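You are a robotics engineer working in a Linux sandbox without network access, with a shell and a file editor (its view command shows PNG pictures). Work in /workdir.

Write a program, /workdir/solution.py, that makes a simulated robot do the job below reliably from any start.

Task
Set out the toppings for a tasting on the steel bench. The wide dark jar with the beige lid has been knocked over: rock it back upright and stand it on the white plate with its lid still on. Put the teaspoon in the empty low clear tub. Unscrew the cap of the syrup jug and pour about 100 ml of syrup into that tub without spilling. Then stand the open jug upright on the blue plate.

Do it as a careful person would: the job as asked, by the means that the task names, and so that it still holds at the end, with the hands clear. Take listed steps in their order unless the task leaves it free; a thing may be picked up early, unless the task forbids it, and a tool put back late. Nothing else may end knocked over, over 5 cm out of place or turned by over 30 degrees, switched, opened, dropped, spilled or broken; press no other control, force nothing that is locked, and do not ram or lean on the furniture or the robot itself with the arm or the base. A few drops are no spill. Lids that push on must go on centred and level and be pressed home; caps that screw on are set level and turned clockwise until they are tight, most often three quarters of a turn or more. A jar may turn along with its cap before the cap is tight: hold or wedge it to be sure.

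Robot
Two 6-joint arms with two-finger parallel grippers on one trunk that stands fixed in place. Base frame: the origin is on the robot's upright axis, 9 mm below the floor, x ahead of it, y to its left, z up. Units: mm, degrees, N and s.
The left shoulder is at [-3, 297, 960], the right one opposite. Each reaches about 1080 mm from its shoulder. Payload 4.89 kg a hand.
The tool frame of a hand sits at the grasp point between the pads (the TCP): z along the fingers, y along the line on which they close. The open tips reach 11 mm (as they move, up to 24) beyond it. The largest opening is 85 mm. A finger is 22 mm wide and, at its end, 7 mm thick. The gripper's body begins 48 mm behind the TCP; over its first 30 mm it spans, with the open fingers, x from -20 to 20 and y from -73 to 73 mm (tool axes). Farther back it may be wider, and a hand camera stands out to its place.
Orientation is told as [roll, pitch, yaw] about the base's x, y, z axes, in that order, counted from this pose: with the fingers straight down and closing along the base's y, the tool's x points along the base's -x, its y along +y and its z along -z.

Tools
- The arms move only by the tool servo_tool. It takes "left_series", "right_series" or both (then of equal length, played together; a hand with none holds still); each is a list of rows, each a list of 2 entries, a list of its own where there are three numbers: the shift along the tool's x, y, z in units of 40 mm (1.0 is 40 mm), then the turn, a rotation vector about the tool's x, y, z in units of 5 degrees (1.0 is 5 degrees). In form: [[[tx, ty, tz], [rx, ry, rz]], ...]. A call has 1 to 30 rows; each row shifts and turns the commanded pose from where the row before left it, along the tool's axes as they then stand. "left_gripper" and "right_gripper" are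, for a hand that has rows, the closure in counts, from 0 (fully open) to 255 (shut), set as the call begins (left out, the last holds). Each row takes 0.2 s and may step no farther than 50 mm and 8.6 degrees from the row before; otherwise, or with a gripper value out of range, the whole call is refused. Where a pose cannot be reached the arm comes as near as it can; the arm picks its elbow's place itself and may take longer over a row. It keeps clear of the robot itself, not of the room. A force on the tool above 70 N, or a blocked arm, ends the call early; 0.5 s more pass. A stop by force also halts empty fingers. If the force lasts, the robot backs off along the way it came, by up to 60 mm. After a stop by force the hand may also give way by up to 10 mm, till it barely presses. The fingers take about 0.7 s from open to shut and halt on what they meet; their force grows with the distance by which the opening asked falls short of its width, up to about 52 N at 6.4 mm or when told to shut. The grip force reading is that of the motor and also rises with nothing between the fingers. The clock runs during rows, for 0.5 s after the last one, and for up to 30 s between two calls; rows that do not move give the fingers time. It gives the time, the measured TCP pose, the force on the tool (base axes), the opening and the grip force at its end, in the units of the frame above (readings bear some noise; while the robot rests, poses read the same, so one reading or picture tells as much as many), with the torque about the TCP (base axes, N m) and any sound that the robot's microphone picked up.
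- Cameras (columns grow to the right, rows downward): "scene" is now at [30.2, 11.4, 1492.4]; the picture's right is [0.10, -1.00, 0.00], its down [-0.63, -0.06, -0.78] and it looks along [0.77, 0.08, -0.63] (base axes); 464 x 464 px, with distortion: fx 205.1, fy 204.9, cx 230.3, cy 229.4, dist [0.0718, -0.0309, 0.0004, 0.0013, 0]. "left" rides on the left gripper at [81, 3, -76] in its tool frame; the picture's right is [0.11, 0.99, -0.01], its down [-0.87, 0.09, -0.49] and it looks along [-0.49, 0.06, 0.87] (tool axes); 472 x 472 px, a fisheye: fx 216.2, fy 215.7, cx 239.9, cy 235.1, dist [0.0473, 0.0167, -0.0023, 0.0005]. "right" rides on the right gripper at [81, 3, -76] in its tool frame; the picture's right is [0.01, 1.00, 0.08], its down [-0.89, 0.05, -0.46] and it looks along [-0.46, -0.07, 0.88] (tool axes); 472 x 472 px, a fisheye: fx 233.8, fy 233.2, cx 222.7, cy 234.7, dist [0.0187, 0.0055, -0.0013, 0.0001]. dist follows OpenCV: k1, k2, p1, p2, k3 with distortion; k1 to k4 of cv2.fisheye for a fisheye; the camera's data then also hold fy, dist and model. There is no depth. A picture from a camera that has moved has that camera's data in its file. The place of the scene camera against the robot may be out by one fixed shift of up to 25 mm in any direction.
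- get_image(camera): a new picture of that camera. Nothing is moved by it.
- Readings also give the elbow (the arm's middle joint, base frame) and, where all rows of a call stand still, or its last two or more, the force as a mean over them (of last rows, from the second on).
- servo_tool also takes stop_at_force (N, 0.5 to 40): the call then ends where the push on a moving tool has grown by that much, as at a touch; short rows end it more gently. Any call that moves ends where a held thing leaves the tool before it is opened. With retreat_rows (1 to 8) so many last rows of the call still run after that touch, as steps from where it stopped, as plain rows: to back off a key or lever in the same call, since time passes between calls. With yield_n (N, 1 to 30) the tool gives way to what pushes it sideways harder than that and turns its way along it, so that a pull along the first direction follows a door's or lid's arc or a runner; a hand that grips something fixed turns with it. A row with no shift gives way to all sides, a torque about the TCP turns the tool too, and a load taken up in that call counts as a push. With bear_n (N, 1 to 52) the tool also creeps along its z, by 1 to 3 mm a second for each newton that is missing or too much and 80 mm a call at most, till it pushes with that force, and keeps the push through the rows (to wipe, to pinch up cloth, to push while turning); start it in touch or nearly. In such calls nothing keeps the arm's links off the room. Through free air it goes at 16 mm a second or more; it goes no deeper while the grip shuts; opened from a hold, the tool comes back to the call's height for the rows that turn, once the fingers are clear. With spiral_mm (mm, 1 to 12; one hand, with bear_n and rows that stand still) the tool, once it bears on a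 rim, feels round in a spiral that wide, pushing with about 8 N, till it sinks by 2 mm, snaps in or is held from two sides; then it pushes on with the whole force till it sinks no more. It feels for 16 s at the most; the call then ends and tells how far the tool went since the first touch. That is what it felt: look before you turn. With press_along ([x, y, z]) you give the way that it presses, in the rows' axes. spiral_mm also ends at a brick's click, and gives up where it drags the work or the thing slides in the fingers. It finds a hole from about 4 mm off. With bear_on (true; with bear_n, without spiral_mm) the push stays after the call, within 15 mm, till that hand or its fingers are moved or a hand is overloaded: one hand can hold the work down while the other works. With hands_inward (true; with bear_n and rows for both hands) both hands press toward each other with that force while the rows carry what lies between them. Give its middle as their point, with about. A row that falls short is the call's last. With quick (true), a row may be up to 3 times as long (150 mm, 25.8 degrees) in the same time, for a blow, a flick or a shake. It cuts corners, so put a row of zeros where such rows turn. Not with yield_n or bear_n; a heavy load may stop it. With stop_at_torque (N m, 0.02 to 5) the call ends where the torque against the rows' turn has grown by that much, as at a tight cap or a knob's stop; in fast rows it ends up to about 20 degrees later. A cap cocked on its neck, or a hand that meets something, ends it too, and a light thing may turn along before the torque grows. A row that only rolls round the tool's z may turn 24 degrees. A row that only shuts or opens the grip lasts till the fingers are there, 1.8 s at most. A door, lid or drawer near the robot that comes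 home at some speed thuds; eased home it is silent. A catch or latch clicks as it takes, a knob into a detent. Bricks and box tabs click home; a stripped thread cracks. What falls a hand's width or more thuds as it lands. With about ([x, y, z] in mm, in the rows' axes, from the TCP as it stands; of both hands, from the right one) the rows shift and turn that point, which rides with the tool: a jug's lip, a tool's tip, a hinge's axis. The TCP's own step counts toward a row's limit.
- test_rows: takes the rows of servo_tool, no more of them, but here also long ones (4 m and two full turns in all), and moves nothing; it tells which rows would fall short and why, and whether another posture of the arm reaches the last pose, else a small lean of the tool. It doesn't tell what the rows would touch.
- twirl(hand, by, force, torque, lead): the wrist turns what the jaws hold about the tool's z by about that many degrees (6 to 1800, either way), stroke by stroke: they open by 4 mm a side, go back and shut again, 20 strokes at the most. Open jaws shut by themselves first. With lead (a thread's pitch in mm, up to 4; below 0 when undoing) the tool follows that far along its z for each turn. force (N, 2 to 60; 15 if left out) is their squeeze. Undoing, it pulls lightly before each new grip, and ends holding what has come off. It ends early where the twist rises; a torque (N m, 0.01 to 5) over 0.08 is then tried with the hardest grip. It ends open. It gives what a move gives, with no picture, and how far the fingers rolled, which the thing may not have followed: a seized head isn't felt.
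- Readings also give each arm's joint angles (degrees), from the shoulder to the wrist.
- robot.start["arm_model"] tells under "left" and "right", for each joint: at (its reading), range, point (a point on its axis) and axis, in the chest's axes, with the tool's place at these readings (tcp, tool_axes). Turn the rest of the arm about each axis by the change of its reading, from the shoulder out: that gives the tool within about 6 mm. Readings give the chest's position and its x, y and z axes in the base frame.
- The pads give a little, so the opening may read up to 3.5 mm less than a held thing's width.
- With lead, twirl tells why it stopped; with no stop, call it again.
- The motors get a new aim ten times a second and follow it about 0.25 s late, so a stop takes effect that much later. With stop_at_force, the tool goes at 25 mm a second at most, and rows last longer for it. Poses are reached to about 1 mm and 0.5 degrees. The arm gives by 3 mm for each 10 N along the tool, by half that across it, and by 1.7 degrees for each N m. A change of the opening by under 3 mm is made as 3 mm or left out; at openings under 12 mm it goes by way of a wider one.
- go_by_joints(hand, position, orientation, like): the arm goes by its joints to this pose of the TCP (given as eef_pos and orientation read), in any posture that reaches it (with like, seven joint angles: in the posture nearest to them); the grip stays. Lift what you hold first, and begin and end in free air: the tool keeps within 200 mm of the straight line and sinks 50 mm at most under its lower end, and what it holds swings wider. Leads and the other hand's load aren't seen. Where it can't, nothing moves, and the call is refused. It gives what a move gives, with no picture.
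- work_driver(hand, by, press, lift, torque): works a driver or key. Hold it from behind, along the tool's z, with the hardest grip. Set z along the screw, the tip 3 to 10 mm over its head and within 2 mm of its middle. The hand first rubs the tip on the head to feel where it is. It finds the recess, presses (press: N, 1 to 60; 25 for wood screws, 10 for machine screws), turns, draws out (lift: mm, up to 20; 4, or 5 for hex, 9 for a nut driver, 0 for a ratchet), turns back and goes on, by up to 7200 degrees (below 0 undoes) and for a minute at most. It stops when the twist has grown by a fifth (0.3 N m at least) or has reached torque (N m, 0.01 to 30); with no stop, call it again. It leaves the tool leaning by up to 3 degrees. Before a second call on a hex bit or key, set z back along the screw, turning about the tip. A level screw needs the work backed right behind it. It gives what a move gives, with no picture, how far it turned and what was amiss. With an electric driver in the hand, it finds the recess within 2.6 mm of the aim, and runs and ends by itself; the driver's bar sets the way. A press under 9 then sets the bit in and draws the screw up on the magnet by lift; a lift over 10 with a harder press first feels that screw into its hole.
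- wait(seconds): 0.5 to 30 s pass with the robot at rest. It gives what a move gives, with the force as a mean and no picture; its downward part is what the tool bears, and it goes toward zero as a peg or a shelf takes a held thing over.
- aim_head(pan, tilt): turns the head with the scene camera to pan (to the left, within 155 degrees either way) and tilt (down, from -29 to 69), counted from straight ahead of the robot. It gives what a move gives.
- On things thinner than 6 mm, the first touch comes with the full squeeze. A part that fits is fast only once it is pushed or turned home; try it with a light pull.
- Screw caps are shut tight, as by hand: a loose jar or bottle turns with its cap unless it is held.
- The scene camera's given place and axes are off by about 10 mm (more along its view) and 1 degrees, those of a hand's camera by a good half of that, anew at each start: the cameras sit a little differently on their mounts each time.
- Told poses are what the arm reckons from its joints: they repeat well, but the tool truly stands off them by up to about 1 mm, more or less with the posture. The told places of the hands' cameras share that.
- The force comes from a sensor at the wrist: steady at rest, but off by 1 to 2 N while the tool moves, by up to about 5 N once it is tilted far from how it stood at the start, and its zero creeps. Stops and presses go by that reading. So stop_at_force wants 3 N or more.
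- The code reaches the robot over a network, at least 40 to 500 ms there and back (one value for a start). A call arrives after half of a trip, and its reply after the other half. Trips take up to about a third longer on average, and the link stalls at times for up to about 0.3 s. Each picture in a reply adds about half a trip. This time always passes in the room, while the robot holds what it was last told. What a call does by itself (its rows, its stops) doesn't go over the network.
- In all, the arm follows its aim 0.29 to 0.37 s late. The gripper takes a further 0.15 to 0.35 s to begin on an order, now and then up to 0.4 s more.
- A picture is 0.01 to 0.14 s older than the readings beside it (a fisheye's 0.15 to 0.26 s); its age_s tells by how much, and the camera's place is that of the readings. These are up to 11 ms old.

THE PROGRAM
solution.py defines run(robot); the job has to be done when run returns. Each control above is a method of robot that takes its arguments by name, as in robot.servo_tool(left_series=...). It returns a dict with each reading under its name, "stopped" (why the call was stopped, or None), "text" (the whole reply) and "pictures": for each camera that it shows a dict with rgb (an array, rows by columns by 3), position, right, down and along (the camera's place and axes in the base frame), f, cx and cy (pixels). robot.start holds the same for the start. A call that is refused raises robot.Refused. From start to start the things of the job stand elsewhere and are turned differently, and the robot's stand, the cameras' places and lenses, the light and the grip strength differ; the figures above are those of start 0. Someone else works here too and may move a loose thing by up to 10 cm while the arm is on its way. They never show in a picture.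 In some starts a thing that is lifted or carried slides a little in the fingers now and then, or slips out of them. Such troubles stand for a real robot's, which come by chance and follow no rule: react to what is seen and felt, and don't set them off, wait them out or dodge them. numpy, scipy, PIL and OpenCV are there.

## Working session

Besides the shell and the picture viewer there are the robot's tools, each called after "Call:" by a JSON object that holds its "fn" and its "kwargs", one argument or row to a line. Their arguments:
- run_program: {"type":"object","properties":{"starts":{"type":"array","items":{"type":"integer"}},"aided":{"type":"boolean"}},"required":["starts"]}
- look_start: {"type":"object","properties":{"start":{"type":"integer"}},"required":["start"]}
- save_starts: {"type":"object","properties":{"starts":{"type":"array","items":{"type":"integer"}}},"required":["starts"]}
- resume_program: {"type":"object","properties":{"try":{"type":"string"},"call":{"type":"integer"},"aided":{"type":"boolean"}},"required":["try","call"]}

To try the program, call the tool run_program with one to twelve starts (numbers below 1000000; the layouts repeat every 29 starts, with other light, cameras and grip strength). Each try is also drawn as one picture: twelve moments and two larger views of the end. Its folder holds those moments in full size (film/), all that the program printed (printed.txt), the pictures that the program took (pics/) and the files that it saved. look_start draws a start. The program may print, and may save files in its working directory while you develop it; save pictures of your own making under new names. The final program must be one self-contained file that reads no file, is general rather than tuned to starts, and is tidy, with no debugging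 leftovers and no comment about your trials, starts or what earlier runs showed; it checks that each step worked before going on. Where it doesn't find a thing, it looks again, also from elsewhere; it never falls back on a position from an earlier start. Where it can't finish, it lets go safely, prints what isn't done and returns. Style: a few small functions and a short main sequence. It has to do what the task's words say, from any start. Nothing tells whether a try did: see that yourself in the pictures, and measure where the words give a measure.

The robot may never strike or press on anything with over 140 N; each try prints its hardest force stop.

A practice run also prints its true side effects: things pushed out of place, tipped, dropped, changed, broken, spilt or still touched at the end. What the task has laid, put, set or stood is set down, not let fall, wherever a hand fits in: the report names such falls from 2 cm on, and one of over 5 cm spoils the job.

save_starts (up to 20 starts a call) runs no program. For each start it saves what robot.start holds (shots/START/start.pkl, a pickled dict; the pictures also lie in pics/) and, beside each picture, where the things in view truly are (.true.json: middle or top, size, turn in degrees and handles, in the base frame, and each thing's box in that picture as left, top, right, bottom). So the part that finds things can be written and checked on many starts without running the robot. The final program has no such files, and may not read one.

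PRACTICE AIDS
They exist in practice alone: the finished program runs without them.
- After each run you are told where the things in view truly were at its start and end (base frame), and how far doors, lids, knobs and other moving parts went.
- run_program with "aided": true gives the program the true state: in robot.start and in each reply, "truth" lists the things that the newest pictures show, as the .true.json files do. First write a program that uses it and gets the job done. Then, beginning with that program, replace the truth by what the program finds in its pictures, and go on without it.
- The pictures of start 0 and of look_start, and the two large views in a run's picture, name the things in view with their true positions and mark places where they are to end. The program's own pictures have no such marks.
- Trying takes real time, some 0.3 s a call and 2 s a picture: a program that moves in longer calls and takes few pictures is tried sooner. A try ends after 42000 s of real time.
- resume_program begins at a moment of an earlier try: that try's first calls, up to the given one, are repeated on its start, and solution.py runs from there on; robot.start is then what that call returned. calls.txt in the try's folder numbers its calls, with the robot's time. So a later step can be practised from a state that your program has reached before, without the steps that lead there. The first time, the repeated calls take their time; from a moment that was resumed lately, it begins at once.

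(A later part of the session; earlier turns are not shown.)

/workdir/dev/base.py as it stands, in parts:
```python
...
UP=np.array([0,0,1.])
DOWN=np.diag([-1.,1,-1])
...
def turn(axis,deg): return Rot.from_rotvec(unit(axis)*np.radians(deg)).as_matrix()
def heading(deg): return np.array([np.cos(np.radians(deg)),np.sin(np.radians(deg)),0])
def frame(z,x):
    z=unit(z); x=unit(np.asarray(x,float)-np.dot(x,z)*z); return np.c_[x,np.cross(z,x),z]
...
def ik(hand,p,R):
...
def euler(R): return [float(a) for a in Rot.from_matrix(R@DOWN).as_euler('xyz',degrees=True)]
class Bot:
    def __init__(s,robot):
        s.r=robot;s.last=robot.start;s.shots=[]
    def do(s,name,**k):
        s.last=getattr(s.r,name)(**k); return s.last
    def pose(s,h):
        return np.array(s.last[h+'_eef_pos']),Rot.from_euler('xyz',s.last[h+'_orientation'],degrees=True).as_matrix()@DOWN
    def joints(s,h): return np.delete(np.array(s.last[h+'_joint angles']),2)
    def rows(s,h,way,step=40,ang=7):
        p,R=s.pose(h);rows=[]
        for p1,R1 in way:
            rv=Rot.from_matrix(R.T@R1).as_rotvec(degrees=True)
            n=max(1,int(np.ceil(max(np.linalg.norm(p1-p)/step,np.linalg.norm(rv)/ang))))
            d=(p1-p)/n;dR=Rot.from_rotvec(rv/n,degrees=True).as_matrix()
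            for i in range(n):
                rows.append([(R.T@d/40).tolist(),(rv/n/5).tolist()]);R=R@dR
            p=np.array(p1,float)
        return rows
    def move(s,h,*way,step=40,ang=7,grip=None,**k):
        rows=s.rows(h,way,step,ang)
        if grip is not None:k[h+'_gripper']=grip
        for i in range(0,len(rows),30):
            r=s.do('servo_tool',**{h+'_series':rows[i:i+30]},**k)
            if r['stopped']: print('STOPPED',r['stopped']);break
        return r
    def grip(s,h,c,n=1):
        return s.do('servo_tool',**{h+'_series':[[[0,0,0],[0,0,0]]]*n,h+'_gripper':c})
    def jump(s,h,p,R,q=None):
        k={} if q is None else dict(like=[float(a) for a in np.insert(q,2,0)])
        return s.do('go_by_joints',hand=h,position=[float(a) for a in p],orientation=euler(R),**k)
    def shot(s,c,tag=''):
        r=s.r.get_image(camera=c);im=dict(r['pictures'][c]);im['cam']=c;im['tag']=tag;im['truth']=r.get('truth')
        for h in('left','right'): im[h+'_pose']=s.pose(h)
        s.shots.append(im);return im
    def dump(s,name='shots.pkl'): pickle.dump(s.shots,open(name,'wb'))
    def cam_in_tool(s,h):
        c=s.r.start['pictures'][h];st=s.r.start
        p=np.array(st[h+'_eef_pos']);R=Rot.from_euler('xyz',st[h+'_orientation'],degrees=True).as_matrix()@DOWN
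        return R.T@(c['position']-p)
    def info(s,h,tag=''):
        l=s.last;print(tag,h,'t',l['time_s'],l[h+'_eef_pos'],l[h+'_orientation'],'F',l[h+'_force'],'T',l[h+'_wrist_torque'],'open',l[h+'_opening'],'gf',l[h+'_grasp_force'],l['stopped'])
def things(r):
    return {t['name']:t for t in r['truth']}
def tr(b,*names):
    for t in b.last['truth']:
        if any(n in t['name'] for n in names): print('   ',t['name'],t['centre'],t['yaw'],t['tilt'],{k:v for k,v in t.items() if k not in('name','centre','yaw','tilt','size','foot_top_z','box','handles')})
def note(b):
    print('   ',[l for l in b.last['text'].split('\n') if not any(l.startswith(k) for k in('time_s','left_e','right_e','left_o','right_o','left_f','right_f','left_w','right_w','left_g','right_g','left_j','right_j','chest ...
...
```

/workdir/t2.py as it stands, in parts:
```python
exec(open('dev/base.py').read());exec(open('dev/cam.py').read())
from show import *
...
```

```bash
cd /workdir; python3 - <<'E'
s=open('dev/base.py').read()
s=s.replace("s.r=robot;s.last=robot.start;s.shots=[]","s.r=robot;s.last=robot.start;s.shots=[];s.aim={h:s.pose(h) for h in('left','right')}")
s=s.replace("        p,R=s.pose(h);rows=[]","        p,R=s.aim[h];rows=[]")
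s=s.replace("""            if r['stopped']: print('STOPPED',r['stopped']);break
        return r""","""            if r['stopped']: print('STOPPED',r['stopped'][:100]);break
        s.aim[h]=s.pose(h) if r['stopped'] or any('out of reach' in k for k in r) else (np.array(way[-1][0],float),way[-1][1])
        return r
    def sync(s,h): s.aim[h]=s.pose(h)""")
s=s.replace("        return s.do('go_by_joints',hand=h,position=[float(a) for a in p],orientation=euler(R),**k)","        r=s.do('go_by_joints',hand=h,position=[float(a) for a in p],orientation=euler(R),**k);s.aim[h]=(np.array(p,float),R);return r")
s=s.replace("l['stopped'])","(l['stopped'] or '')[:60])")
open('dev/base.py','w').write(s)
E
cat > dev/e3.py <<'E'
def run(robot):
    b=Bot(robot);h='right'
    z0=844
    cap=np.array([718,-244,z0+198.])
    b.move('left',(np.array([450,450,1250]),DOWN))
    R=turn(UP,-90)@DOWN
    b.move(h,(cap+[0,0,70],R),(cap+[0,0,14],R),step=20);b.shot(h,'above')
    b.grip(h,255)
    b.move(h,(cap+[0,0,14-22],R),step=5);b.info(h,'press')
    for i in range(12):
        R=turn(UP,0.6 if i<8 else 2)@R
        b.move(h,(cap+[0,0,14-22],R));b.info(h,'turn');tr(b,'jug')
    R=turn(UP,50)@R
    b.move(h,(cap+[0,0,14-22],R));b.info(h,'turn');tr(b,'jug')
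    b.move(h,(cap+[0,0,14],R),step=5);b.info(h,'unpress')
    b.do('twirl',hand=h,by=-1200,lead=-3,force=25);b.info(h,'twirl');note(b);tr(b,'jug');b.sync(h)
    p,R=b.pose(h)
    b.move(h,(p+[0,0,40],R),step=10);b.info(h,'up');tr(b,'jug');b.shot(h,'off')
    spot=np.array([650,-80,z0+24.])
    b.move(h,(spot+[0,0,250],R),(spot+[0,0,15],R));b.move(h,(spot-[0,0,10],R),step=3,stop_at_force=4);b.info(h,'cap down');tr(b,'cap')
    b.grip(h,60);b.move(h,(spot+[0,0,280],R));tr(b,'cap')
    def look(h,target,dist,az,tilt,tag):
        R=turn(UP,az)@turn([0,1,0],-tilt)@DOWN
        p=target-R[:,2]*dist-R@b.cam_in_tool(h)
        r=b.move(h,(p,R),grip=0);b.info(h,tag)
        b.shot(h,tag)
    b.move(h,(b.aim[h][0],turn(UP,80)@DOWN))
    look(h,cap,150,0,10,'top')
    look(h,cap-[0,0,10],160,-50,75,'side')
    b.dump()
E
cat dev/base.py dev/e3.py > solution.py
```

```text
(no output)
```

Call:
{"fn": "run_program", "kwargs": {
  "starts": [21],
  "aided": true
}}

```text
start 21: the program ran to its end; ended at 97 s after 31 calls; force stops 0; side effects: none; picture: runs/009_start21/film.png
truly, at the start (base frame, mm): hazelnut spread jar middle [758.0, 125.0, 890.0], turned -80.0 degrees; side plate middle [791.0, 351.0, 854.0], turned -163.0 degrees; maple syrup jug middle [715.0, -246.0, 947.0], turned -148.0 degrees; portion tub middle [777.0, -395.0, 874.0], turned -111.0 degrees; side plate middle [848.0, 1.0, 854.0], turned -80.0 degrees; teaspoon middle [1061.0, -160.0, 851.0], turned 169.0 degrees; jug cap middle [718.0, -244.0, 1042.0], turned -148.0 degrees
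truly, at the end (base frame, mm): hazelnut spread jar middle [758.0, 125.0, 890.0], turned -80.0 degrees; side plate middle [791.0, 351.0, 854.0], turned -163.0 degrees; maple syrup jug middle [753.0, -237.0, 947.0], turned 99.0 degrees; portion tub middle [777.0, -395.0, 874.0], turned -111.0 degrees; side plate middle [848.0, 1.0, 854.0], turned -80.0 degrees; teaspoon middle [1061.0, -160.0, 851.0], turned 169.0 degrees; jug cap middle [754.0, -241.0, 1043.0], turned 167.0 degrees; jar lid middle [689.0, 113.0, 890.0], turned -80.0 degrees
truly, parts that move: sample drawer slides from 0 (shut) to 360 (open) mm: 0 at the start, 0 to 0 on the way, 0 at the end; sealer time dial turns from 0 (shut) to 180 (open) degrees: 0 at the start, 0 to 0 on the way, 0 at the end

turn right t 23.1 [717.8, -243.7, 1044.8] [0.5, 0.0, -84.0] F [-3.4, 0.7, 21.1] T [0.03, 0.28, -0.25] open 40.5 gf 18.6 
    maple syrup jug [716.0, -250.0, 947.0] -141.0 0 {}
    jug cap [719.0, -248.0, 1042.0] -136.0 0 {}
turn right t 24.2 [717.9, -243.6, 1044.5] [0.5, 0.1, -81.8] F [-1.4, -0.8, 19.3] T [0.08, 0.21, -0.25] open 40.5 gf 18.9 
    maple syrup jug [716.0, -251.0, 947.0] -139.0 0 {}
    jug cap [719.0, -248.0, 1042.0] -134.0 0 {}
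turn right t 25.4 [718.1, -243.5, 1044.2] [0.3, 0.2, -79.8] F [-1.5, -0.5, 19.8] T [0.04, 0.1, -0.29] open 40.5 gf 18.8 
    maple syrup jug [716.0, -251.0, 947.0] -138.0 0 {}
    jug cap [719.0, -248.0, 1042.0] -132.0 0 {}
turn right t 26.6 [718.1, -243.9, 1043.9] [0.3, 0.0, -77.9] F [-2.4, -0.6, 19.3] T [0.05, 0.09, -0.34] open 40.5 gf 18.5 
    maple syrup jug [717.0, -251.0, 947.0] -136.0 0 {}
    jug cap [719.0, -248.0, 1042.0] -130.0 0 {}
turn right t 29.1 [719.3, -243.7, 1042.8] [0.3, -0.2, -27.7] F [0.9, 0.0, 16.5] T [-0.06, 0.06, -0.22] open 40.5 gf 18.5 
    maple syrup jug [724.0, -250.0, 947.0] -87.0 0 {}
    jug cap [724.0, -246.0, 1042.0] -79.0 0 {}
unpress right t 31.0 [718.4, -244.2, 1052.7] [0.1, 0.3, -27.3] F [0.7, -0.7, -11.4] T [0.14, 0.16, -0.02] open 40.5 gf 18.1 
twirl right t 73.0 [717.2, -242.6, 1044.1] [-0.6, 0.0, -27.3] F [0.0, -0.4, -0.3] T [0.06, 0.03, 0.0] open 0.0 gf 15.9 the grip shut on nothing
    ['left_mean force: [0.1, -0.04, -0.15]', 'right_mean force: [0.08, -0.33, -0.41]', 'fingers rolled: -360.0', 'strokes: 3', 'stopped: the grip shut on nothing']
    maple syrup jug [753.0, -237.0, 947.0] 99.0 0 {}
    jug cap [754.0, -241.0, 1043.0] 167.0 0 {}
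up right t 74.8 [717.1, -242.9, 1084.1] [-0.6, -0.1, -27.3] F [0.3, -0.2, -1.2] T [0.04, 0.05, 0.01] open 0.0 gf 15.7 
    maple syrup jug [753.0, -237.0, 947.0] 99.0 0 {}
    jug cap [754.0, -241.0, 1043.0] 167.0 0 {}
STOPPED stopped in row 8 (right hand): the force on the tool changed by as much as was asked; the commanded 
cap down right t 80.9 [650.1, -80.1, 867.3] [-0.6, 0.0, -27.3] F [0.8, -1.3, 1.0] T [0.2, 0.17, 0.01] open 0.0 gf 15.6 stopped in row 8 (right hand): the force on the tool changed
    jug cap [754.0, -241.0, 1043.0] 167.0 0 {}
    jug cap [754.0, -241.0, 1043.0] 167.0 0 {}
top right t 93.0 [781.9, -248.8, 1127.2] [0.2, -10.2, 0.1] F [-0.2, -0.7, -0.1] T [0.1, -0.01, 0.01] open 85.1 gf 0.0 
side right t 96.7 [694.7, -210.8, 1129.0] [-9.7, -63.2, -32.6] F [0.2, 0.2, -1.9] T [-0.17, -0.12, -0.07] open 85.1 gf 0.1
```

```bash
cd /workdir; grep -v "^    " runs/009_start21/printed.txt | cut -c1-170; grep "cap \[" runs/009_start21/printed.txt | awk '{printf "%s ",$6}'; grep "syrup" runs/009_start21/printed.txt | awk '{printf "%s ",$7}'
```

```text
press right t 12.6 [718.1, -243.5, 1052.1] [0.2, -0.3, -90.6] F [-1.6, 2.2, 34.3] T [-0.14, 0.45, -0.24] open 40.7 gf 19.8 
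turn right t 13.8 [718.2, -243.4, 1051.6] [0.4, 0.0, -90.2] F [-1.1, 1.8, 34.8] T [-0.06, 0.56, -0.34] open 40.7 gf 19.8 
turn right t 15.0 [718.4, -243.1, 1051.4] [0.1, -0.1, -89.8] F [-1.7, 1.8, 33.0] T [-0.03, 0.54, -0.43] open 40.5 gf 20.2 
turn right t 16.2 [718.4, -242.8, 1051.1] [0.1, -0.3, -89.1] F [-1.9, 2.6, 33.0] T [-0.09, 0.49, -0.42] open 40.5 gf 19.6 
turn right t 17.3 [717.9, -242.3, 1050.3] [0.2, -0.2, -88.4] F [-2.0, 3.8, 30.5] T [0.06, 0.31, -0.33] open 40.5 gf 20.1 
turn right t 18.4 [717.3, -242.3, 1046.2] [0.4, -0.2, -87.6] F [-5.7, 3.4, 24.9] T [0.03, 0.25, -0.19] open 40.5 gf 18.6 
turn right t 19.6 [717.5, -242.5, 1045.6] [0.1, -0.1, -86.9] F [-5.2, 2.5, 22.7] T [0.08, 0.09, -0.2] open 40.5 gf 18.9 
turn right t 20.8 [717.5, -243.0, 1045.4] [0.3, 0.0, -86.1] F [-4.0, 1.3, 22.1] T [0.06, 0.26, -0.19] open 40.5 gf 18.8 
turn right t 21.9 [717.6, -243.3, 1045.3] [0.1, 0.0, -85.5] F [-4.9, 0.6, 21.9] T [0.04, 0.09, -0.2] open 40.5 gf 18.6 
turn right t 23.1 [717.8, -243.7, 1044.8] [0.5, 0.0, -84.0] F [-3.4, 0.7, 21.1] T [0.03, 0.28, -0.25] open 40.5 gf 18.6 
turn right t 24.2 [717.9, -243.6, 1044.5] [0.5, 0.1, -81.8] F [-1.4, -0.8, 19.3] T [0.08, 0.21, -0.25] open 40.5 gf 18.9 
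turn right t 25.4 [718.1, -243.5, 1044.2] [0.3, 0.2, -79.8] F [-1.5, -0.5, 19.8] T [0.04, 0.1, -0.29] open 40.5 gf 18.8 
turn right t 26.6 [718.1, -243.9, 1043.9] [0.3, 0.0, -77.9] F [-2.4, -0.6, 19.3] T [0.05, 0.09, -0.34] open 40.5 gf 18.5 
turn right t 29.1 [719.3, -243.7, 1042.8] [0.3, -0.2, -27.7] F [0.9, 0.0, 16.5] T [-0.06, 0.06, -0.22] open 40.5 gf 18.5 
unpress right t 31.0 [718.4, -244.2, 1052.7] [0.1, 0.3, -27.3] F [0.7, -0.7, -11.4] T [0.14, 0.16, -0.02] open 40.5 gf 18.1 
twirl right t 73.0 [717.2, -242.6, 1044.1] [-0.6, 0.0, -27.3] F [0.0, -0.4, -0.3] T [0.06, 0.03, 0.0] open 0.0 gf 15.9 the grip shut on nothing
up right t 74.8 [717.1, -242.9, 1084.1] [-0.6, -0.1, -27.3] F [0.3, -0.2, -1.2] T [0.04, 0.05, 0.01] open 0.0 gf 15.7 
STOPPED stopped in row 8 (right hand): the force on the tool changed by as much as was asked; the commanded 
cap down right t 80.9 [650.1, -80.1, 867.3] [-0.6, 0.0, -27.3] F [0.8, -1.3, 1.0] T [0.2, 0.17, 0.01] open 0.0 gf 15.6 stopped in row 8 (right hand): the force on the too
top right t 93.0 [781.9, -248.8, 1127.2] [0.2, -10.2, 0.1] F [-0.2, -0.7, -0.1] T [0.1, -0.01, 0.01] open 85.1 gf 0.0 
side right t 96.7 [694.7, -210.8, 1129.0] [-9.7, -63.2, -32.6] F [0.2, 0.2, -1.9] T [-0.17, -0.12, -0.07] open 85.1 gf 0.1 
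-146.0 -145.0 -144.0 -142.0 -140.0 -139.0 -138.0 -138.0 -136.0 -134.0 -132.0 -130.0 -79.0 167.0 167.0 167.0 167.0 -147.0 -147.0 -147.0 -146.0 -144.0 -143.0 -143.0 -142.0 -141.0 -139.0 -138.0 -136.0 -87.0 99.0 99.0 
```

```bash
cd /workdir; cat >> dev/base.py <<'E'
def jug_truth(b):
    t=things(b.last)['maple syrup jug'];c=np.array(t['centre']);z0=t['foot_top_z'][0]
    ax=c-4*heading(t['yaw']);ax[2]=z0
    return ax,t['yaw']
E
cat > dev/e5.py <<'E'
def run(robot):
    b=Bot(robot);h='right'
    ax,yaw=jug_truth(b)
    cap=ax+[0,0,199]
    p=b.pose('left')[0]
    b.move('left',(np.array([400,450,1250]),DOWN))
    a=(yaw+90)%180-90
    R=turn(UP,a)@DOWN
    b.move(h,(np.r_[b.pose(h)[0][:2],1200],DOWN),(cap+[0,0,70],R),(cap+[0,0,12],R),step=30)
    F0=b.do('wait',seconds=1)['right_mean force']
    b.grip(h,255);gf=b.last['right_grasp_force'];op=b.last['right_opening']
    b.move(h,(cap+[0,0,30],R),step=10)
    F1=b.do('wait',seconds=1)['right_mean force']
    b.move(h,(cap+[0,0,12],R),step=5);z=b.pose(h)[0][2]
    out=[]
    for d in range(8,34,3):
        b.move(h,(cap+[0,0,12-d],R),step=3);out.append((b.last['right_force'][2],round(float(z-b.pose(h)[0][2]),1)))
        if out[-1][1]>6:break
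    print('RES weight',round(F0[2]-F1[2],1),'gf',gf,op,out)
E
cat dev/base.py dev/e5.py > solution.py
cat > last.sh <<'E'
#!/bin/bash
# usage: last.sh N pattern
for d in $(ls -d /workdir/runs/* | tail -$1); do echo -n "$(basename $d): "; grep -h -E "${2:-RES}" $d/printed.txt | cut -c1-${3:-260}; done
E
chmod +x last.sh
```

```text
(no output)
```

Call:
{"fn": "run_program", "kwargs": {
  "starts": [0,4,9,12,13,14,16,21],
  "aided": true
}}

```text
start 0: the program ran to its end; ended at 24 s after 16 calls; force stops 0; side effects: maple/cap is still touched; picture: runs/010_start0/film.png
truly, at the start (base frame, mm): hazelnut spread jar middle [774.0, 168.0, 904.0], turned 95.0 degrees; side plate middle [765.0, 332.0, 869.0], turned -107.0 degrees; maple syrup jug middle [760.0, -9.0, 961.0], turned -146.0 degrees; portion tub middle [716.0, -272.0, 889.0], turned 53.0 degrees; side plate middle [1022.0, 15.0, 869.0], turned -164.0 degrees; teaspoon middle [948.0, -385.0, 866.0], turned 100.0 degrees
truly, at the end (base frame, mm): hazelnut spread jar middle [774.0, 168.0, 904.0], turned 95.0 degrees; side plate middle [765.0, 332.0, 869.0], turned -107.0 degrees; maple syrup jug middle [760.0, -9.0, 961.0], turned -146.0 degrees; portion tub middle [716.0, -272.0, 889.0], turned 53.0 degrees; side plate middle [1022.0, 15.0, 869.0], turned -164.0 degrees; teaspoon middle [948.0, -385.0, 866.0], turned 100.0 degrees; jug cap middle [763.0, -7.0, 1057.0], turned -96.0 degrees; jar lid middle [704.0, 162.0, 904.0], turned 95.0 degrees; sample drawer middle [806.0, 46.0, 735.0], slid to 0.0 (shut 0.0, open 360.0); label roll middle [1125.0, 181.0, 895.0], turned 95.0 degrees
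truly, parts that move: sample drawer slides from 0 (shut) to 360 (open) mm: 0 at the start, 0 to 0 on the way, 0 at the end
RES weight 10.5 gf 50.7 40.5 [(7.1, 0.2), (12.3, 0.3), (17.1, 0.4), (21.6, 0.7), (25.5, 0.8), (30.5, 0.9), (36.7, 0.9), (42.0, 1.0), (47.1, 1.0)]

start 4: the program ran to its end; ended at 29 s after 16 calls; force stops 0; side effects: maple/cap is still touched; picture: runs/010_start4/film.png
truly, at the start (base frame, mm): hazelnut spread jar middle [797.0, 250.0, 896.0], turned 89.0 degrees; side plate middle [751.0, 424.0, 860.0], turned -83.0 degrees; maple syrup jug middle [666.0, -14.0, 953.0], turned -102.0 degrees; portion tub middle [731.0, -226.0, 881.0], turned -45.0 degrees; side plate middle [924.0, 11.0, 860.0], turned 92.0 degrees; teaspoon middle [957.0, -317.0, 858.0], turned 98.0 degrees; jug cap middle [667.0, -10.0, 1049.0], turned -36.0 degrees; jar lid middle [727.0, 251.0, 896.0], turned 89.0 degrees
truly, at the end (base frame, mm): hazelnut spread jar middle [797.0, 250.0, 896.0], turned 89.0 degrees; side plate middle [751.0, 424.0, 860.0], turned -83.0 degrees; maple syrup jug middle [666.0, -13.0, 953.0], turned -102.0 degrees; portion tub middle [731.0, -226.0, 881.0], turned -45.0 degrees; side plate middle [924.0, 11.0, 860.0], turned 92.0 degrees; teaspoon middle [957.0, -317.0, 858.0], turned 98.0 degrees; jug cap middle [667.0, -10.0, 1049.0], turned -35.0 degrees; jar lid middle [727.0, 251.0, 896.0], turned 89.0 degrees; sample drawer middle [764.0, 106.0, 727.0], slid to 0.0 (shut 0.0, open 360.0)
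truly, parts that move: sample drawer slides from 0 (shut) to 360 (open) mm: 0 at the start, 0 to 0 on the way, 0 at the end
RES weight 13.8 gf 81.7 40.7 [(4.7, 0.2), (10.5, 0.0), (16.4, 0.1), (22.3, 0.1), (27.9, 0.1), (33.5, 0.1), (39.3, 0.2), (44.9, 0.3), (50.6, 0.4)]

start 9: the program ran to its end; ended at 24 s after 16 calls; force stops 0; side effects: maple/cap is still touched; picture: runs/010_start9/film.png
truly, at the start (base frame, mm): hazelnut spread jar middle [796.0, 101.0, 887.0], turned 82.0 degrees; side plate middle [796.0, 406.0, 851.0], turned -158.0 degrees; maple syrup jug middle [663.0, -80.0, 944.0], turned -59.0 degrees; portion tub middle [655.0, -258.0, 871.0], turned 39.0 degrees; side plate middle [965.0, -184.0, 851.0], turned -120.0 degrees; teaspoon middle [752.0, -466.0, 848.0], turned 164.0 degrees; jug cap middle [661.0, -77.0, 1040.0], turned 26.0 degrees
truly, at the end (base frame, mm): hazelnut spread jar middle [796.0, 101.0, 887.0], turned 82.0 degrees; side plate middle [796.0, 406.0, 851.0], turned -158.0 degrees; maple syrup jug middle [663.0, -81.0, 944.0], turned -59.0 degrees; portion tub middle [655.0, -258.0, 871.0], turned 39.0 degrees; side plate middle [965.0, -184.0, 851.0], turned -120.0 degrees; teaspoon middle [752.0, -466.0, 848.0], turned 164.0 degrees; jug cap middle [661.0, -78.0, 1040.0], turned 24.0 degrees; jar lid middle [727.0, 111.0, 887.0], turned 82.0 degrees; sample drawer middle [782.0, -23.0, 717.0], slid to 0.0 (shut 0.0, open 360.0)
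truly, parts that move: sample drawer slides from 0 (shut) to 360 (open) mm: 0 at the start, 0 to 0 on the way, 0 at the end
RES weight 11.4 gf 71.0 40.8 [(8.4, 0.3), (14.6, 0.3), (20.6, 0.3), (26.4, 0.3), (32.2, 0.4), (35.7, 0.5), (41.6, 0.5), (46.7, 0.8), (52.9, 0.8)]

start 12: the program ran to its end; ended at 21 s after 16 calls; force stops 0; side effects: maple/cap is still touched; picture: runs/010_start12/film.png
truly, at the start (base frame, mm): hazelnut spread jar middle [865.0, 169.0, 892.0], turned 84.0 degrees; side plate middle [821.0, 312.0, 857.0], turned 17.0 degrees; maple syrup jug middle [698.0, -120.0, 949.0], turned -135.0 degrees; portion tub middle [747.0, -425.0, 877.0], turned 167.0 degrees; side plate middle [1014.0, -201.0, 857.0], turned 113.0 degrees; teaspoon middle [909.0, -380.0, 854.0], turned -5.0 degrees; jug cap middle [701.0, -117.0, 1045.0], turned -120.0 degrees
truly, at the end (base frame, mm): hazelnut spread jar middle [865.0, 169.0, 892.0], turned 84.0 degrees; side plate middle [821.0, 312.0, 857.0], turned 17.0 degrees; maple syrup jug middle [698.0, -120.0, 949.0], turned -135.0 degrees; portion tub middle [747.0, -425.0, 877.0], turned 167.0 degrees; side plate middle [1014.0, -201.0, 857.0], turned 113.0 degrees; teaspoon middle [909.0, -380.0, 854.0], turned -5.0 degrees; jug cap middle [701.0, -117.0, 1045.0], turned -120.0 degrees; jar lid middle [795.0, 177.0, 892.0], turned 84.0 degrees; sample drawer middle [799.0, 50.0, 723.0], slid to 0.0 (shut 0.0, open 360.0)
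truly, parts that move: sample drawer slides from 0 (shut) to 360 (open) mm: 0 at the start, 0 to 0 on the way, 0 at the end
RES weight 13.3 gf 59.4 40.8 [(6.0, 0.2), (11.7, 0.2), (17.3, 0.2), (23.4, 0.1), (30.9, -0.1), (34.5, 0.0), (39.5, 0.0), (44.8, 0.2), (47.8, 2.4)]

start 13: the program ran to its end; ended at 23 s after 16 calls; force stops 0; side effects: maple/cap is still touched; picture: runs/010_start13/film.png
truly, at the start (base frame, mm): hazelnut spread jar middle [846.0, -165.0, 900.0], turned 43.0 degrees; side plate middle [949.0, 112.0, 865.0], turned 26.0 degrees; maple syrup jug middle [678.0, -343.0, 957.0], turned 106.0 degrees; portion tub middle [493.0, -482.0, 885.0], turned 159.0 degrees; side plate middle [843.0, -485.0, 865.0], turned 154.0 degrees; teaspoon middle [797.0, -686.0, 862.0], turned -42.0 degrees; jug cap middle [679.0, -347.0, 1053.0], turned 106.0 degrees
truly, at the end (base frame, mm): hazelnut spread jar middle [846.0, -165.0, 900.0], turned 43.0 degrees; side plate middle [949.0, 112.0, 865.0], turned 26.0 degrees; maple syrup jug middle [678.0, -344.0, 957.0], turned 106.0 degrees; portion tub middle [493.0, -482.0, 885.0], turned 159.0 degrees; side plate middle [843.0, -485.0, 865.0], turned 154.0 degrees; teaspoon middle [797.0, -686.0, 862.0], turned -42.0 degrees; jug cap middle [679.0, -347.0, 1053.0], turned 106.0 degrees; jar lid middle [798.0, -115.0, 900.0], turned 43.0 degrees; sample drawer middle [750.0, -255.0, 731.0], slid to 0.0 (shut 0.0, open 360.0); label roll middle [1060.0, -391.0, 890.0], turned 40.0 degrees
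truly, parts that move: sample drawer slides from 0 (shut) to 360 (open) mm: 0 at the start, 0 to 0 on the way, 0 at the end
RES weight 13.3 gf 90.3 40.5 [(6.7, 0.2), (12.9, 0.2), (19.3, 0.2), (25.1, 0.2), (31.2, 0.2), (37.4, 0.2), (43.6, 0.2), (49.9, 0.2), (55.8, 0.3)]

start 14: the program ran to its end; ended at 24 s after 16 calls; force stops 0; side effects: maple/cap is still touched; picture: runs/010_start14/film.png
truly, at the start (base frame, mm): hazelnut spread jar middle [827.0, 244.0, 899.0], turned 92.0 degrees; side plate middle [787.0, 477.0, 863.0], turned -162.0 degrees; maple syrup jug middle [770.0, -160.0, 955.0], turned -115.0 degrees; portion tub middle [752.0, -326.0, 883.0], turned -107.0 degrees; side plate middle [999.0, 29.0, 863.0], turned -93.0 degrees; teaspoon middle [1011.0, -446.0, 860.0], turned -142.0 degrees; jug cap middle [772.0, -156.0, 1051.0], turned -71.0 degrees; jar lid middle [757.0, 241.0, 899.0], turned 92.0 degrees
truly, at the end (base frame, mm): hazelnut spread jar middle [827.0, 244.0, 899.0], turned 92.0 degrees; side plate middle [787.0, 477.0, 863.0], turned -162.0 degrees; maple syrup jug middle [770.0, -160.0, 955.0], turned -115.0 degrees; portion tub middle [752.0, -326.0, 883.0], turned -107.0 degrees; side plate middle [999.0, 29.0, 863.0], turned -93.0 degrees; teaspoon middle [1011.0, -446.0, 860.0], turned -142.0 degrees; jug cap middle [772.0, -156.0, 1051.0], turned -70.0 degrees; jar lid middle [757.0, 241.0, 899.0], turned 92.0 degrees; sample drawer middle [845.0, 132.0, 729.0], slid to 0.0 (shut 0.0, open 360.0)
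truly, parts that move: sample drawer slides from 0 (shut) to 360 (open) mm: 0 at the start, 0 to 0 on the way, 0 at the end
RES weight 12.3 gf 50.7 40.8 [(7.1, 0.1), (12.8, 0.1), (18.3, 0.1), (24.3, 0.1), (29.4, 0.2), (35.1, 0.2), (41.0, 0.2), (46.2, 0.2), (51.6, 0.2)]

start 16: the program ran to its end; ended at 25 s after 16 calls; force stops 0; side effects: maple/cap is still touched; picture: runs/010_start16/film.png
truly, at the start (base frame, mm): hazelnut spread jar middle [702.0, -560.0, 901.0], turned 58.0 degrees; side plate middle [794.0, -422.0, 865.0], turned -156.0 degrees; maple syrup jug middle [406.0, -661.0, 958.0], turned -102.0 degrees; portion tub middle [253.0, -738.0, 885.0], turned 65.0 degrees; side plate middle [593.0, -877.0, 865.0], turned 144.0 degrees; teaspoon middle [246.0, -1034.0, 862.0], turned -83.0 degrees; jug cap middle [406.0, -657.0, 1053.0], turned -102.0 degrees
truly, at the end (base frame, mm): hazelnut spread jar middle [702.0, -560.0, 901.0], turned 58.0 degrees; side plate middle [794.0, -422.0, 865.0], turned -156.0 degrees; maple syrup jug middle [406.0, -661.0, 958.0], turned -102.0 degrees; portion tub middle [253.0, -738.0, 885.0], turned 65.0 degrees; side plate middle [593.0, -877.0, 865.0], turned 144.0 degrees; teaspoon middle [246.0, -1034.0, 862.0], turned -83.0 degrees; jug cap middle [406.0, -657.0, 1053.0], turned -102.0 degrees; jar lid middle [642.0, -523.0, 901.0], turned 58.0 degrees; sample drawer middle [571.0, -588.0, 731.0], slid to 0.0 (shut 0.0, open 360.0)
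truly, parts that move: sample drawer slides from 0 (shut) to 360 (open) mm: 0 at the start, 0 to 0 on the way, 0 at the end
RES weight 13.5 gf 32.3 40.5 [(7.4, 0.2), (14.8, 0.2), (21.5, 0.2), (29.2, 0.3), (36.0, 0.3), (42.5, 0.3), (49.5, 0.4), (56.7, 0.4), (63.2, 0.7)]

start 21: the program ran to its end; ended at 25 s after 14 calls; force stops 0; side effects: maple/cap is still touched; picture: runs/010_start21/film.png
truly, at the start (base frame, mm): hazelnut spread jar middle [758.0, 125.0, 890.0], turned -80.0 degrees; side plate middle [791.0, 351.0, 854.0], turned -163.0 degrees; maple syrup jug middle [715.0, -246.0, 947.0], turned -148.0 degrees; portion tub middle [777.0, -395.0, 874.0], turned -111.0 degrees; side plate middle [848.0, 1.0, 854.0], turned -80.0 degrees; teaspoon middle [1061.0, -160.0, 851.0], turned 169.0 degrees; jug cap middle [718.0, -244.0, 1042.0], turned -148.0 degrees
truly, at the end (base frame, mm): hazelnut spread jar middle [758.0, 125.0, 890.0], turned -80.0 degrees; side plate middle [791.0, 351.0, 854.0], turned -163.0 degrees; maple syrup jug middle [716.0, -248.0, 947.0], turned -148.0 degrees; portion tub middle [777.0, -395.0, 874.0], turned -111.0 degrees; side plate middle [848.0, 1.0, 854.0], turned -80.0 degrees; teaspoon middle [1061.0, -160.0, 851.0], turned 169.0 degrees; jug cap middle [719.0, -245.0, 1042.0], turned -148.0 degrees; jar lid middle [689.0, 113.0, 890.0], turned -80.0 degrees; sponge middle [968.0, -542.0, 860.0]
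RES weight 11.3 gf 19.7 40.5 [(7.2, 0.3), (12.8, 0.5), (18.7, 0.6), (24.2, 0.7), (27.6, 1.9), (26.5, 5.4), (26.6, 8.7)]
```

```bash
cd /workdir; cat > dev/e6.py <<'E'
def run(robot):
    b=Bot(robot);h='right'
    ax,yaw=jug_truth(b)
    cap=ax+[0,0,199+18]
    b.move('left',(np.array([400,450,1250]),DOWN),grip=255);gl=b.last['left_grasp_force']
    a=(yaw+90)%180-90-10
    R=turn(UP,a)@DOWN
    b.move(h,(np.r_[b.pose(h)[0][:2],1200],DOWN),(cap+[0,0,50],R),(cap,R),step=30);b.shot(h)
    b.grip(h,255);gf=b.last['right_grasp_force']
    b.move(h,(cap-[0,0,9],R),step=3)
    out=[]
    def st():
        T=things(b.last);out.append((b.last['right_force'][2],b.last['right_wrist_torque'][2],T['maple syrup jug']['yaw'],T['jug cap']['yaw']))
    st()
    for d in [.5]*5+[1,1,2,4,15]:
        R=turn(UP,d)@R;b.move(h,(cap-[0,0,9],R));st()
    print('RES gf',gl,gf,out)
    b.move(h,(cap,R),step=3)
    b.do('twirl',hand=h,by=-1200,lead=-3,force=25);b.info(h,'twirl');note(b);tr(b,'jug');b.sync(h)
    p,R=b.pose(h)
    b.move(h,(p+[0,0,40],R),step=10);b.info(h,'up');tr(b,'jug');b.shot(h,'off')
    b.dump()
E
cat dev/base.py dev/e6.py > solution.py
```

```text
(no output)
```

Call:
{"fn": "run_program", "kwargs": {
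  "starts": [13,16,21],
  "aided": true
}}

```text
start 13: the program ran to its end; ended at 47 s after 19 calls; force stops 0; side effects: maple/cap is still touched; picture: runs/011_start13/film.png
truly, at the start (base frame, mm): hazelnut spread jar middle [846.0, -165.0, 900.0], turned 43.0 degrees; side plate middle [949.0, 112.0, 865.0], turned 26.0 degrees; maple syrup jug middle [678.0, -343.0, 957.0], turned 106.0 degrees; portion tub middle [493.0, -482.0, 885.0], turned 159.0 degrees; side plate middle [843.0, -485.0, 865.0], turned 154.0 degrees; teaspoon middle [797.0, -686.0, 862.0], turned -42.0 degrees; jug cap middle [679.0, -347.0, 1053.0], turned 106.0 degrees
truly, at the end (base frame, mm): hazelnut spread jar middle [846.0, -165.0, 900.0], turned 43.0 degrees; side plate middle [949.0, 112.0, 865.0], turned 26.0 degrees; maple syrup jug middle [678.0, -343.0, 957.0], turned 106.0 degrees; portion tub middle [493.0, -482.0, 885.0], turned 159.0 degrees; side plate middle [843.0, -485.0, 865.0], turned 154.0 degrees; teaspoon middle [797.0, -686.0, 862.0], turned -42.0 degrees; jug cap middle [679.0, -347.0, 1102.0], turned 151.0 degrees; jar lid middle [798.0, -115.0, 900.0], turned 43.0 degrees; sample drawer middle [750.0, -255.0, 731.0], slid to 0.0 (shut 0.0, open 360.0); label roll middle [1060.0, -391.0, 890.0], turned 40.0 degrees
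truly, parts that move: sample drawer slides from 0 (shut) to 360 (open) mm: 0 at the start, 0 to 0 on the way, 0 at the end
RES gf 75.3 93.8 [(18.9, 0.04, 106.0, 106.0), (18.6, -0.18, 106.0, 106.0), (18.8, -0.28, 106.0, 106.0), (18.5, -0.28, 106.0, 107.0), (19.2, -0.29, 106.0, 107.0), (18.9, -0.29, 106.0, 108.0), (19.1, -0.3, 106.0, 109.0), (18.0, -0.29, 106.0, 110.0), (18.7, -0.28, 106.0, 112.0), (18.8, -0.23, 106.0, 115.0), (19.4, -0.08, 106.0, 131.0)]
twirl right t 45.5 [678.8, -347.1, 1080.7] [0.2, -0.2, 141.3] F [-0.8, 0.1, -0.6] T [-0.01, -0.14, -0.01] open 40.8 gf 90.6 it has come off its thread and is still held
    ['fingers rolled: -380.0', 'strokes: 3', 'stopped: it has come off its thread and is still held']
    maple syrup jug [678.0, -343.0, 957.0] 106.0 0 {}
    jug cap [679.0, -347.0, 1062.0] 151.0 0 {}
up right t 47.1 [678.6, -347.0, 1120.7] [0.2, -0.2, 141.3] F [-1.0, 0.1, 0.1] T [0.0, -0.15, -0.02] open 40.8 gf 91.4 
    maple syrup jug [678.0, -343.0, 957.0] 106.0 0 {}
    jug cap [679.0, -347.0, 1102.0] 151.0 0 {}

start 16: the program ran to its end; ended at 96 s after 19 calls; force stops 0; side effects: none; picture: runs/011_start16/film.png
truly, at the start (base frame, mm): hazelnut spread jar middle [702.0, -560.0, 901.0], turned 58.0 degrees; side plate middle [794.0, -422.0, 865.0], turned -156.0 degrees; maple syrup jug middle [406.0, -661.0, 958.0], turned -102.0 degrees; portion tub middle [253.0, -738.0, 885.0], turned 65.0 degrees; side plate middle [593.0, -877.0, 865.0], turned 144.0 degrees; teaspoon middle [246.0, -1034.0, 862.0], turned -83.0 degrees; jug cap middle [406.0, -657.0, 1053.0], turned -102.0 degrees
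truly, at the end (base frame, mm): hazelnut spread jar middle [702.0, -560.0, 901.0], turned 58.0 degrees; side plate middle [794.0, -422.0, 865.0], turned -156.0 degrees; maple syrup jug middle [409.0, -662.0, 958.0], turned -82.0 degrees; portion tub middle [253.0, -738.0, 885.0], turned 65.0 degrees; side plate middle [593.0, -877.0, 865.0], turned 144.0 degrees; teaspoon middle [246.0, -1034.0, 862.0], turned -83.0 degrees; jug cap middle [408.0, -658.0, 1053.0], turned -79.0 degrees; jar lid middle [642.0, -523.0, 901.0], turned 58.0 degrees; sample drawer middle [571.0, -588.0, 731.0], slid to 0.0 (shut 0.0, open 360.0)
truly, parts that move: sample drawer slides from 0 (shut) to 360 (open) mm: 0 at the start, 0 to 0 on the way, 0 at the end
RES gf 25.4 32.0 [(21.2, 0.04, -102.0, -102.0), (21.4, -0.18, -102.0, -102.0), (20.5, 0.07, -101.0, -101.0), (20.4, -0.09, -101.0, -101.0), (20.2, -0.12, -101.0, -101.0), (18.3, -0.11, -101.0, -101.0), (17.9, -0.12, -100.0, -100.0), (19.6, -0.26, -99.0, -99.0), (17.3, -0.3, -97.0, -97.0), (17.0, -0.28, -93.0, -93.0), (17.8, -0.29, -81.0, -78.0)]
twirl right t 94.5 [408.5, -658.2, 1076.5] [-0.2, 0.0, 92.7] F [-0.1, 0.2, -0.2] T [-0.03, -0.02, 0.01] open 60.8 gf 0.1 
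    ['left_mean force: [-0.2, 0.01, -0.01]', 'right_mean force: [-0.14, 0.11, 0.02]', 'fingers rolled: -720.0', 'strokes: 5']
    maple syrup jug [409.0, -662.0, 958.0] -82.0 0 {}
    jug cap [408.0, -658.0, 1053.0] -79.0 0 {}
up right t 96.0 [408.5, -658.1, 1116.2] [-0.3, 0.0, 92.7] F [0.0, 0.2, -0.4] T [-0.04, -0.01, 0.0] open 60.8 gf 0.1 
    maple syrup jug [409.0, -662.0, 958.0] -82.0 0 {}
    jug cap [408.0, -658.0, 1053.0] -79.0 0 {}

start 21: the program ran to its end; ended at 50 s after 19 calls; force stops 0; side effects: maple/cap is still touched; picture: runs/011_start21/film.png
truly, at the start (base frame, mm): hazelnut spread jar middle [758.0, 125.0, 890.0], turned -80.0 degrees; side plate middle [791.0, 351.0, 854.0], turned -163.0 degrees; maple syrup jug middle [715.0, -246.0, 947.0], turned -148.0 degrees; portion tub middle [777.0, -395.0, 874.0], turned -111.0 degrees; side plate middle [848.0, 1.0, 854.0], turned -80.0 degrees; teaspoon middle [1061.0, -160.0, 851.0], turned 169.0 degrees; jug cap middle [718.0, -244.0, 1042.0], turned -148.0 degrees
truly, at the end (base frame, mm): hazelnut spread jar middle [758.0, 125.0, 890.0], turned -80.0 degrees; side plate middle [791.0, 351.0, 854.0], turned -163.0 degrees; maple syrup jug middle [715.0, -247.0, 947.0], turned -147.0 degrees; portion tub middle [777.0, -395.0, 874.0], turned -111.0 degrees; side plate middle [848.0, 1.0, 854.0], turned -80.0 degrees; teaspoon middle [1061.0, -160.0, 851.0], turned 169.0 degrees; jug cap middle [718.0, -245.0, 1090.0], turned 165.0 degrees; jar lid middle [689.0, 113.0, 890.0], turned -80.0 degrees
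RES gf 15.4 19.0 [(16.8, 0.09, -148.0, -148.0), (16.8, -0.06, -148.0, -148.0), (16.5, -0.08, -148.0, -148.0), (16.4, -0.07, -148.0, -148.0), (16.3, -0.09, -148.0, -147.0), (16.7, -0.06, -148.0, -147.0), (16.9, -0.1, -148.0, -146.0), (17.0, -0.11, -148.0, -145.0), (18.0, -0.12, -148.0, -143.0), (17.0, -0.11, -148.0, -139.0), (17.5, -0.05, -148.0, -124.0)]
twirl right t 47.4 [717.8, -245.4, 1068.1] [-0.1, -0.2, 157.2] F [0.1, -0.6, -0.9] T [0.09, 0.02, 0.01] open 40.7 gf 19.5 it has come off its thread and is still held
    ['fingers rolled: -290.0', 'strokes: 3', 'stopped: it has come off its thread and is still held']
    maple syrup jug [715.0, -247.0, 947.0] -147.0 0 {}
    jug cap [718.0, -245.0, 1050.0] 165.0 0 {}
up right t 49.1 [717.6, -245.2, 1108.3] [-0.1, -0.2, 157.2] F [0.6, -0.4, -0.8] T [0.07, 0.09, 0.01] open 40.7 gf 20.1 
    maple syrup jug [715.0, -247.0, 947.0] -147.0 0 {}
    jug cap [718.0, -245.0, 1090.0] 165.0 0 {}
```

```bash
cd /workdir; cat > dev/e7.py <<'E'
def pitched(az,pitch,top=True):
    z=np.cos(np.radians(pitch))*heading(az)-np.sin(np.radians(pitch))*UP
    x=np.sin(np.radians(pitch))*heading(az)+np.cos(np.radians(pitch))*UP
    return frame(z,x if top else -x)
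def run(robot):
    b=Bot(robot);h='right'
    b.shot('scene');b.do('wait',seconds=0.5)
    ax,yaw=jug_truth(b);z0=ax[2]
    tub=np.array([493,-482,z0])
    p,R=b.pose(h)
    spot=np.array([720,-230,z0+30.])
    b.move(h,(spot+[0,0,250],R),(spot+[0,0,15],R));b.move(h,(spot-[0,0,10],R),step=3,stop_at_force=4);b.info(h,'cap down');tr(b,'cap')
    b.grip(h,60);b.move(h,(spot+[0,0,300],R),grip=0);tr(b,'cap')
    R=pitched(yaw+180,25);neck=ax+[0,0,190]
    p=neck-R[:,2]*12
    print(ik(h,p-R[:,2]*90+[0,0,40],R),b.joints(h))
    b.jump(h,p-R[:,2]*90+[0,0,60],R,ik(h,p-R[:,2]*90+[0,0,60],R)[0]);b.info(h);b.shot(h,'pre')
    b.move(h,(p-R[:,2]*60,R),(p,R),step=15);b.info(h);b.shot(h,'at')
    b.grip(h,255);b.info(h,'shut');b.shot(h,'shut');tr(b,'jug')
    az=-125;d=heading(az);piv=tub-150*d;st=piv-50*d
    R2=pitched(az,25);p2=st+[0,0,190]-R2[:,2]*12
    print(ik(h,p2,R2))
    b.move(h,(p+[0,0,15],R),(p2+[0,0,15],R2),step=12,ang=3);b.do('wait',seconds=0.5);b.info(h,'carried');tr(b,'jug')
    b.move(h,(p2,R2),step=5);b.info(h,'set');tr(b,'jug','tub')
    Rl=pitched(-75,25,False);pl=tub+[0,0,20]-Rl[:,2]*200-Rl@b.cam_in_tool('left')+[0,0,90]
    print('left',ik('left',pl,Rl),pl)
    b.dump()
E
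cat dev/base.py dev/e7.py > solution.py; tail -3 runs/011_start13/calls.txt
```

```text
17 45.5 s twirl
18 47.1 s servo_tool
19 47.1 s get_image
```

Call:
{"fn": "resume_program", "kwargs": {
  "try": "011_start13",
  "call": 18,
  "aided": true
}}

```text
start 13: the program crashed; ended at 72 s after 15 calls; force stops 0; side effects: none; picture: runs/012_start13/film.png
truly, at the start (base frame, mm): hazelnut spread jar middle [846.0, -165.0, 900.0], turned 43.0 degrees; side plate middle [949.0, 112.0, 865.0], turned 26.0 degrees; maple syrup jug middle [678.0, -343.0, 957.0], turned 106.0 degrees; portion tub middle [493.0, -482.0, 885.0], turned 159.0 degrees; side plate middle [843.0, -485.0, 865.0], turned 154.0 degrees; teaspoon middle [797.0, -686.0, 862.0], turned -42.0 degrees; jug cap middle [679.0, -347.0, 1053.0], turned 106.0 degrees
truly, at the end (base frame, mm): hazelnut spread jar middle [846.0, -165.0, 900.0], turned 43.0 degrees; side plate middle [949.0, 112.0, 865.0], turned 26.0 degrees; maple syrup jug middle [678.0, -350.0, 957.0], turned 110.0 degrees; portion tub middle [493.0, -482.0, 885.0], turned 159.0 degrees; side plate middle [843.0, -485.0, 865.0], turned 154.0 degrees; teaspoon middle [797.0, -686.0, 862.0], turned -42.0 degrees; jug cap middle [720.0, -230.0, 865.0], turned 151.0 degrees; jar lid middle [798.0, -115.0, 900.0], turned 43.0 degrees; sample drawer middle [750.0, -255.0, 731.0], slid to 0.0 (shut 0.0, open 360.0)
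truly, parts that move: sample drawer slides from 0 (shut) to 360 (open) mm: 0 at the start, 0 to 0 on the way, 0 at the end
STOPPED stopped in row 8 (right hand): the force on the tool changed by as much as was asked; the commanded 
cap down right t 53.3 [720.0, -230.1, 883.9] [0.2, -0.2, 141.3] F [-0.5, 0.0, 1.2] T [0.05, -0.12, 0.0] open 40.8 gf 90.7 stopped in row 8 (right hand): the force on the tool changed
    jug cap [720.0, -230.0, 865.0] 151.0 0 {}
    jug cap [720.0, -230.0, 865.0] 151.0 0 {}
[array([ 23.08,  22.16,  82.26,  89.62, 154.08, -73.62]), array([  23.08,   53.45,   37.76,  256.4 , -154.08,  106.38])] [   4.8   27.    50.    76.8   90.  -136.4]
 right t 59.3 [653.5, -258.3, 1148.5] [0.2, 65.0, 106.3] F [-0.4, 0.0, 0.4] T [0.07, 0.0, 0.02] open 85.3 gf 0.0 
 right t 61.8 [665.4, -298.9, 1067.9] [0.4, 65.0, 106.5] F [0.0, 1.4, -0.1] T [-0.09, -0.01, -0.05] open 85.3 gf 0.1 
shut right t 64.1 [665.1, -299.6, 1067.9] [0.3, 65.0, 106.4] F [0.3, 1.3, 0.1] T [-0.05, 0.02, -0.09] open 0.0 gf 75.2 
    maple syrup jug [678.0, -343.0, 957.0] 106.0 0 {}
    jug cap [720.0, -230.0, 865.0] 151.0 0 {}
[array([ 12.69,  41.86,  53.94,  38.03, 127.6 , -21.04]), array([  12.69,   67.37,   30.82,  220.42, -127.6 ,  158.96])]
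carried right t 70.5 [614.2, -309.0, 1065.2] [-0.7, 64.6, 54.2] F [-0.4, -1.1, -0.6] T [0.09, -0.01, -0.09] open 0.0 gf 74.3 
    maple syrup jug [678.0, -350.0, 957.0] 110.0 0 {}
    jug cap [720.0, -230.0, 865.0] 151.0 0 {}
set right t 71.8 [614.2, -309.1, 1050.3] [-0.8, 64.6, 54.1] F [-1.4, -1.3, -0.4] T [0.1, -0.09, 0.02] open 0.0 gf 74.5 
    maple syrup jug [678.0, -350.0, 957.0] 110.0 0 {}
    portion tub [493.0, -482.0, 885.0] 159.0 0 {}
    jug cap [720.0, -230.0, 865.0] 151.0 0 {}
Traceback (most recent call last):
  File "solution.py", line 118, in run
    Rl=pitched(-75,25,False);pl=tub+[0,0,20]-Rl[:,2]*200-Rl@b.cam_in_tool('left')+[0,0,90]
                                                            ~~~~~~~~~~~~~^^^^^^^^
  File "solution.py", line 77, in cam_in_tool
    c=s.r.start['pictures'][h];st=s.r.start
      ~~~~~~~~~~~~~~~~~~~~~^^^
KeyError: 'left'
```

```bash
cd /workdir; python3 - <<'E'
s=open('dev/base.py').read()
s=s.replace("            if r['stopped']: print('STOPPED',r['stopped'][:100]);break","""            for kk in r:
                if 'reach' in kk or 'short' in kk or 'clear' in kk: print('NOTE',kk,str(r[kk])[:200])
            if r['stopped']: print('STOPPED',r['stopped'][:100]);break""")
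s=s.replace("        c=s.r.start['pictures'][h];st=s.r.start\n","        c=s.r.get_image(camera=h)['pictures'][h];st=s.last\n")
open('dev/base.py','w').write(s)
E
cat runs/012_start13/calls.txt | tail -16 | tr '\n' ';'
cat > dev/e8.py <<'E'
def run(robot):
    b=Bot(robot);h='right'
    b.info(h);print(b.joints(h))
    z0=855;ax=np.array([679,-347,z0]);R=b.pose(h)[1];p=ax+[0,0,190]-R[:,2]*12
    print(ik(h,p,R))
    print(robot.test_rows(right_series=b.rows(h,[(p-R[:,2]*60,R),(p,R)],15))['text'])
    b.move(h,(p-R[:,2]*60,R),(p,R),step=15);b.info(h);note(b);print(b.joints(h))
E
cat dev/base.py dev/e8.py > solution.py
```

```text
18 47.1 s servo_tool;19 47.1 s get_image;20 48.2 s wait;21 51.1 s servo_tool;22 53.3 s servo_tool;23 54.7 s servo_tool;24 57.0 s servo_tool;25 59.3 s go_by_joints;26 59.4 s get_image;27 61.8 s servo_tool;28 61.9 s get_image;29 64.1 s servo_tool;30 64.2 s get_image;31 69.4 s servo_tool;32 70.5 s wait;33 71.8 s servo_tool;
```

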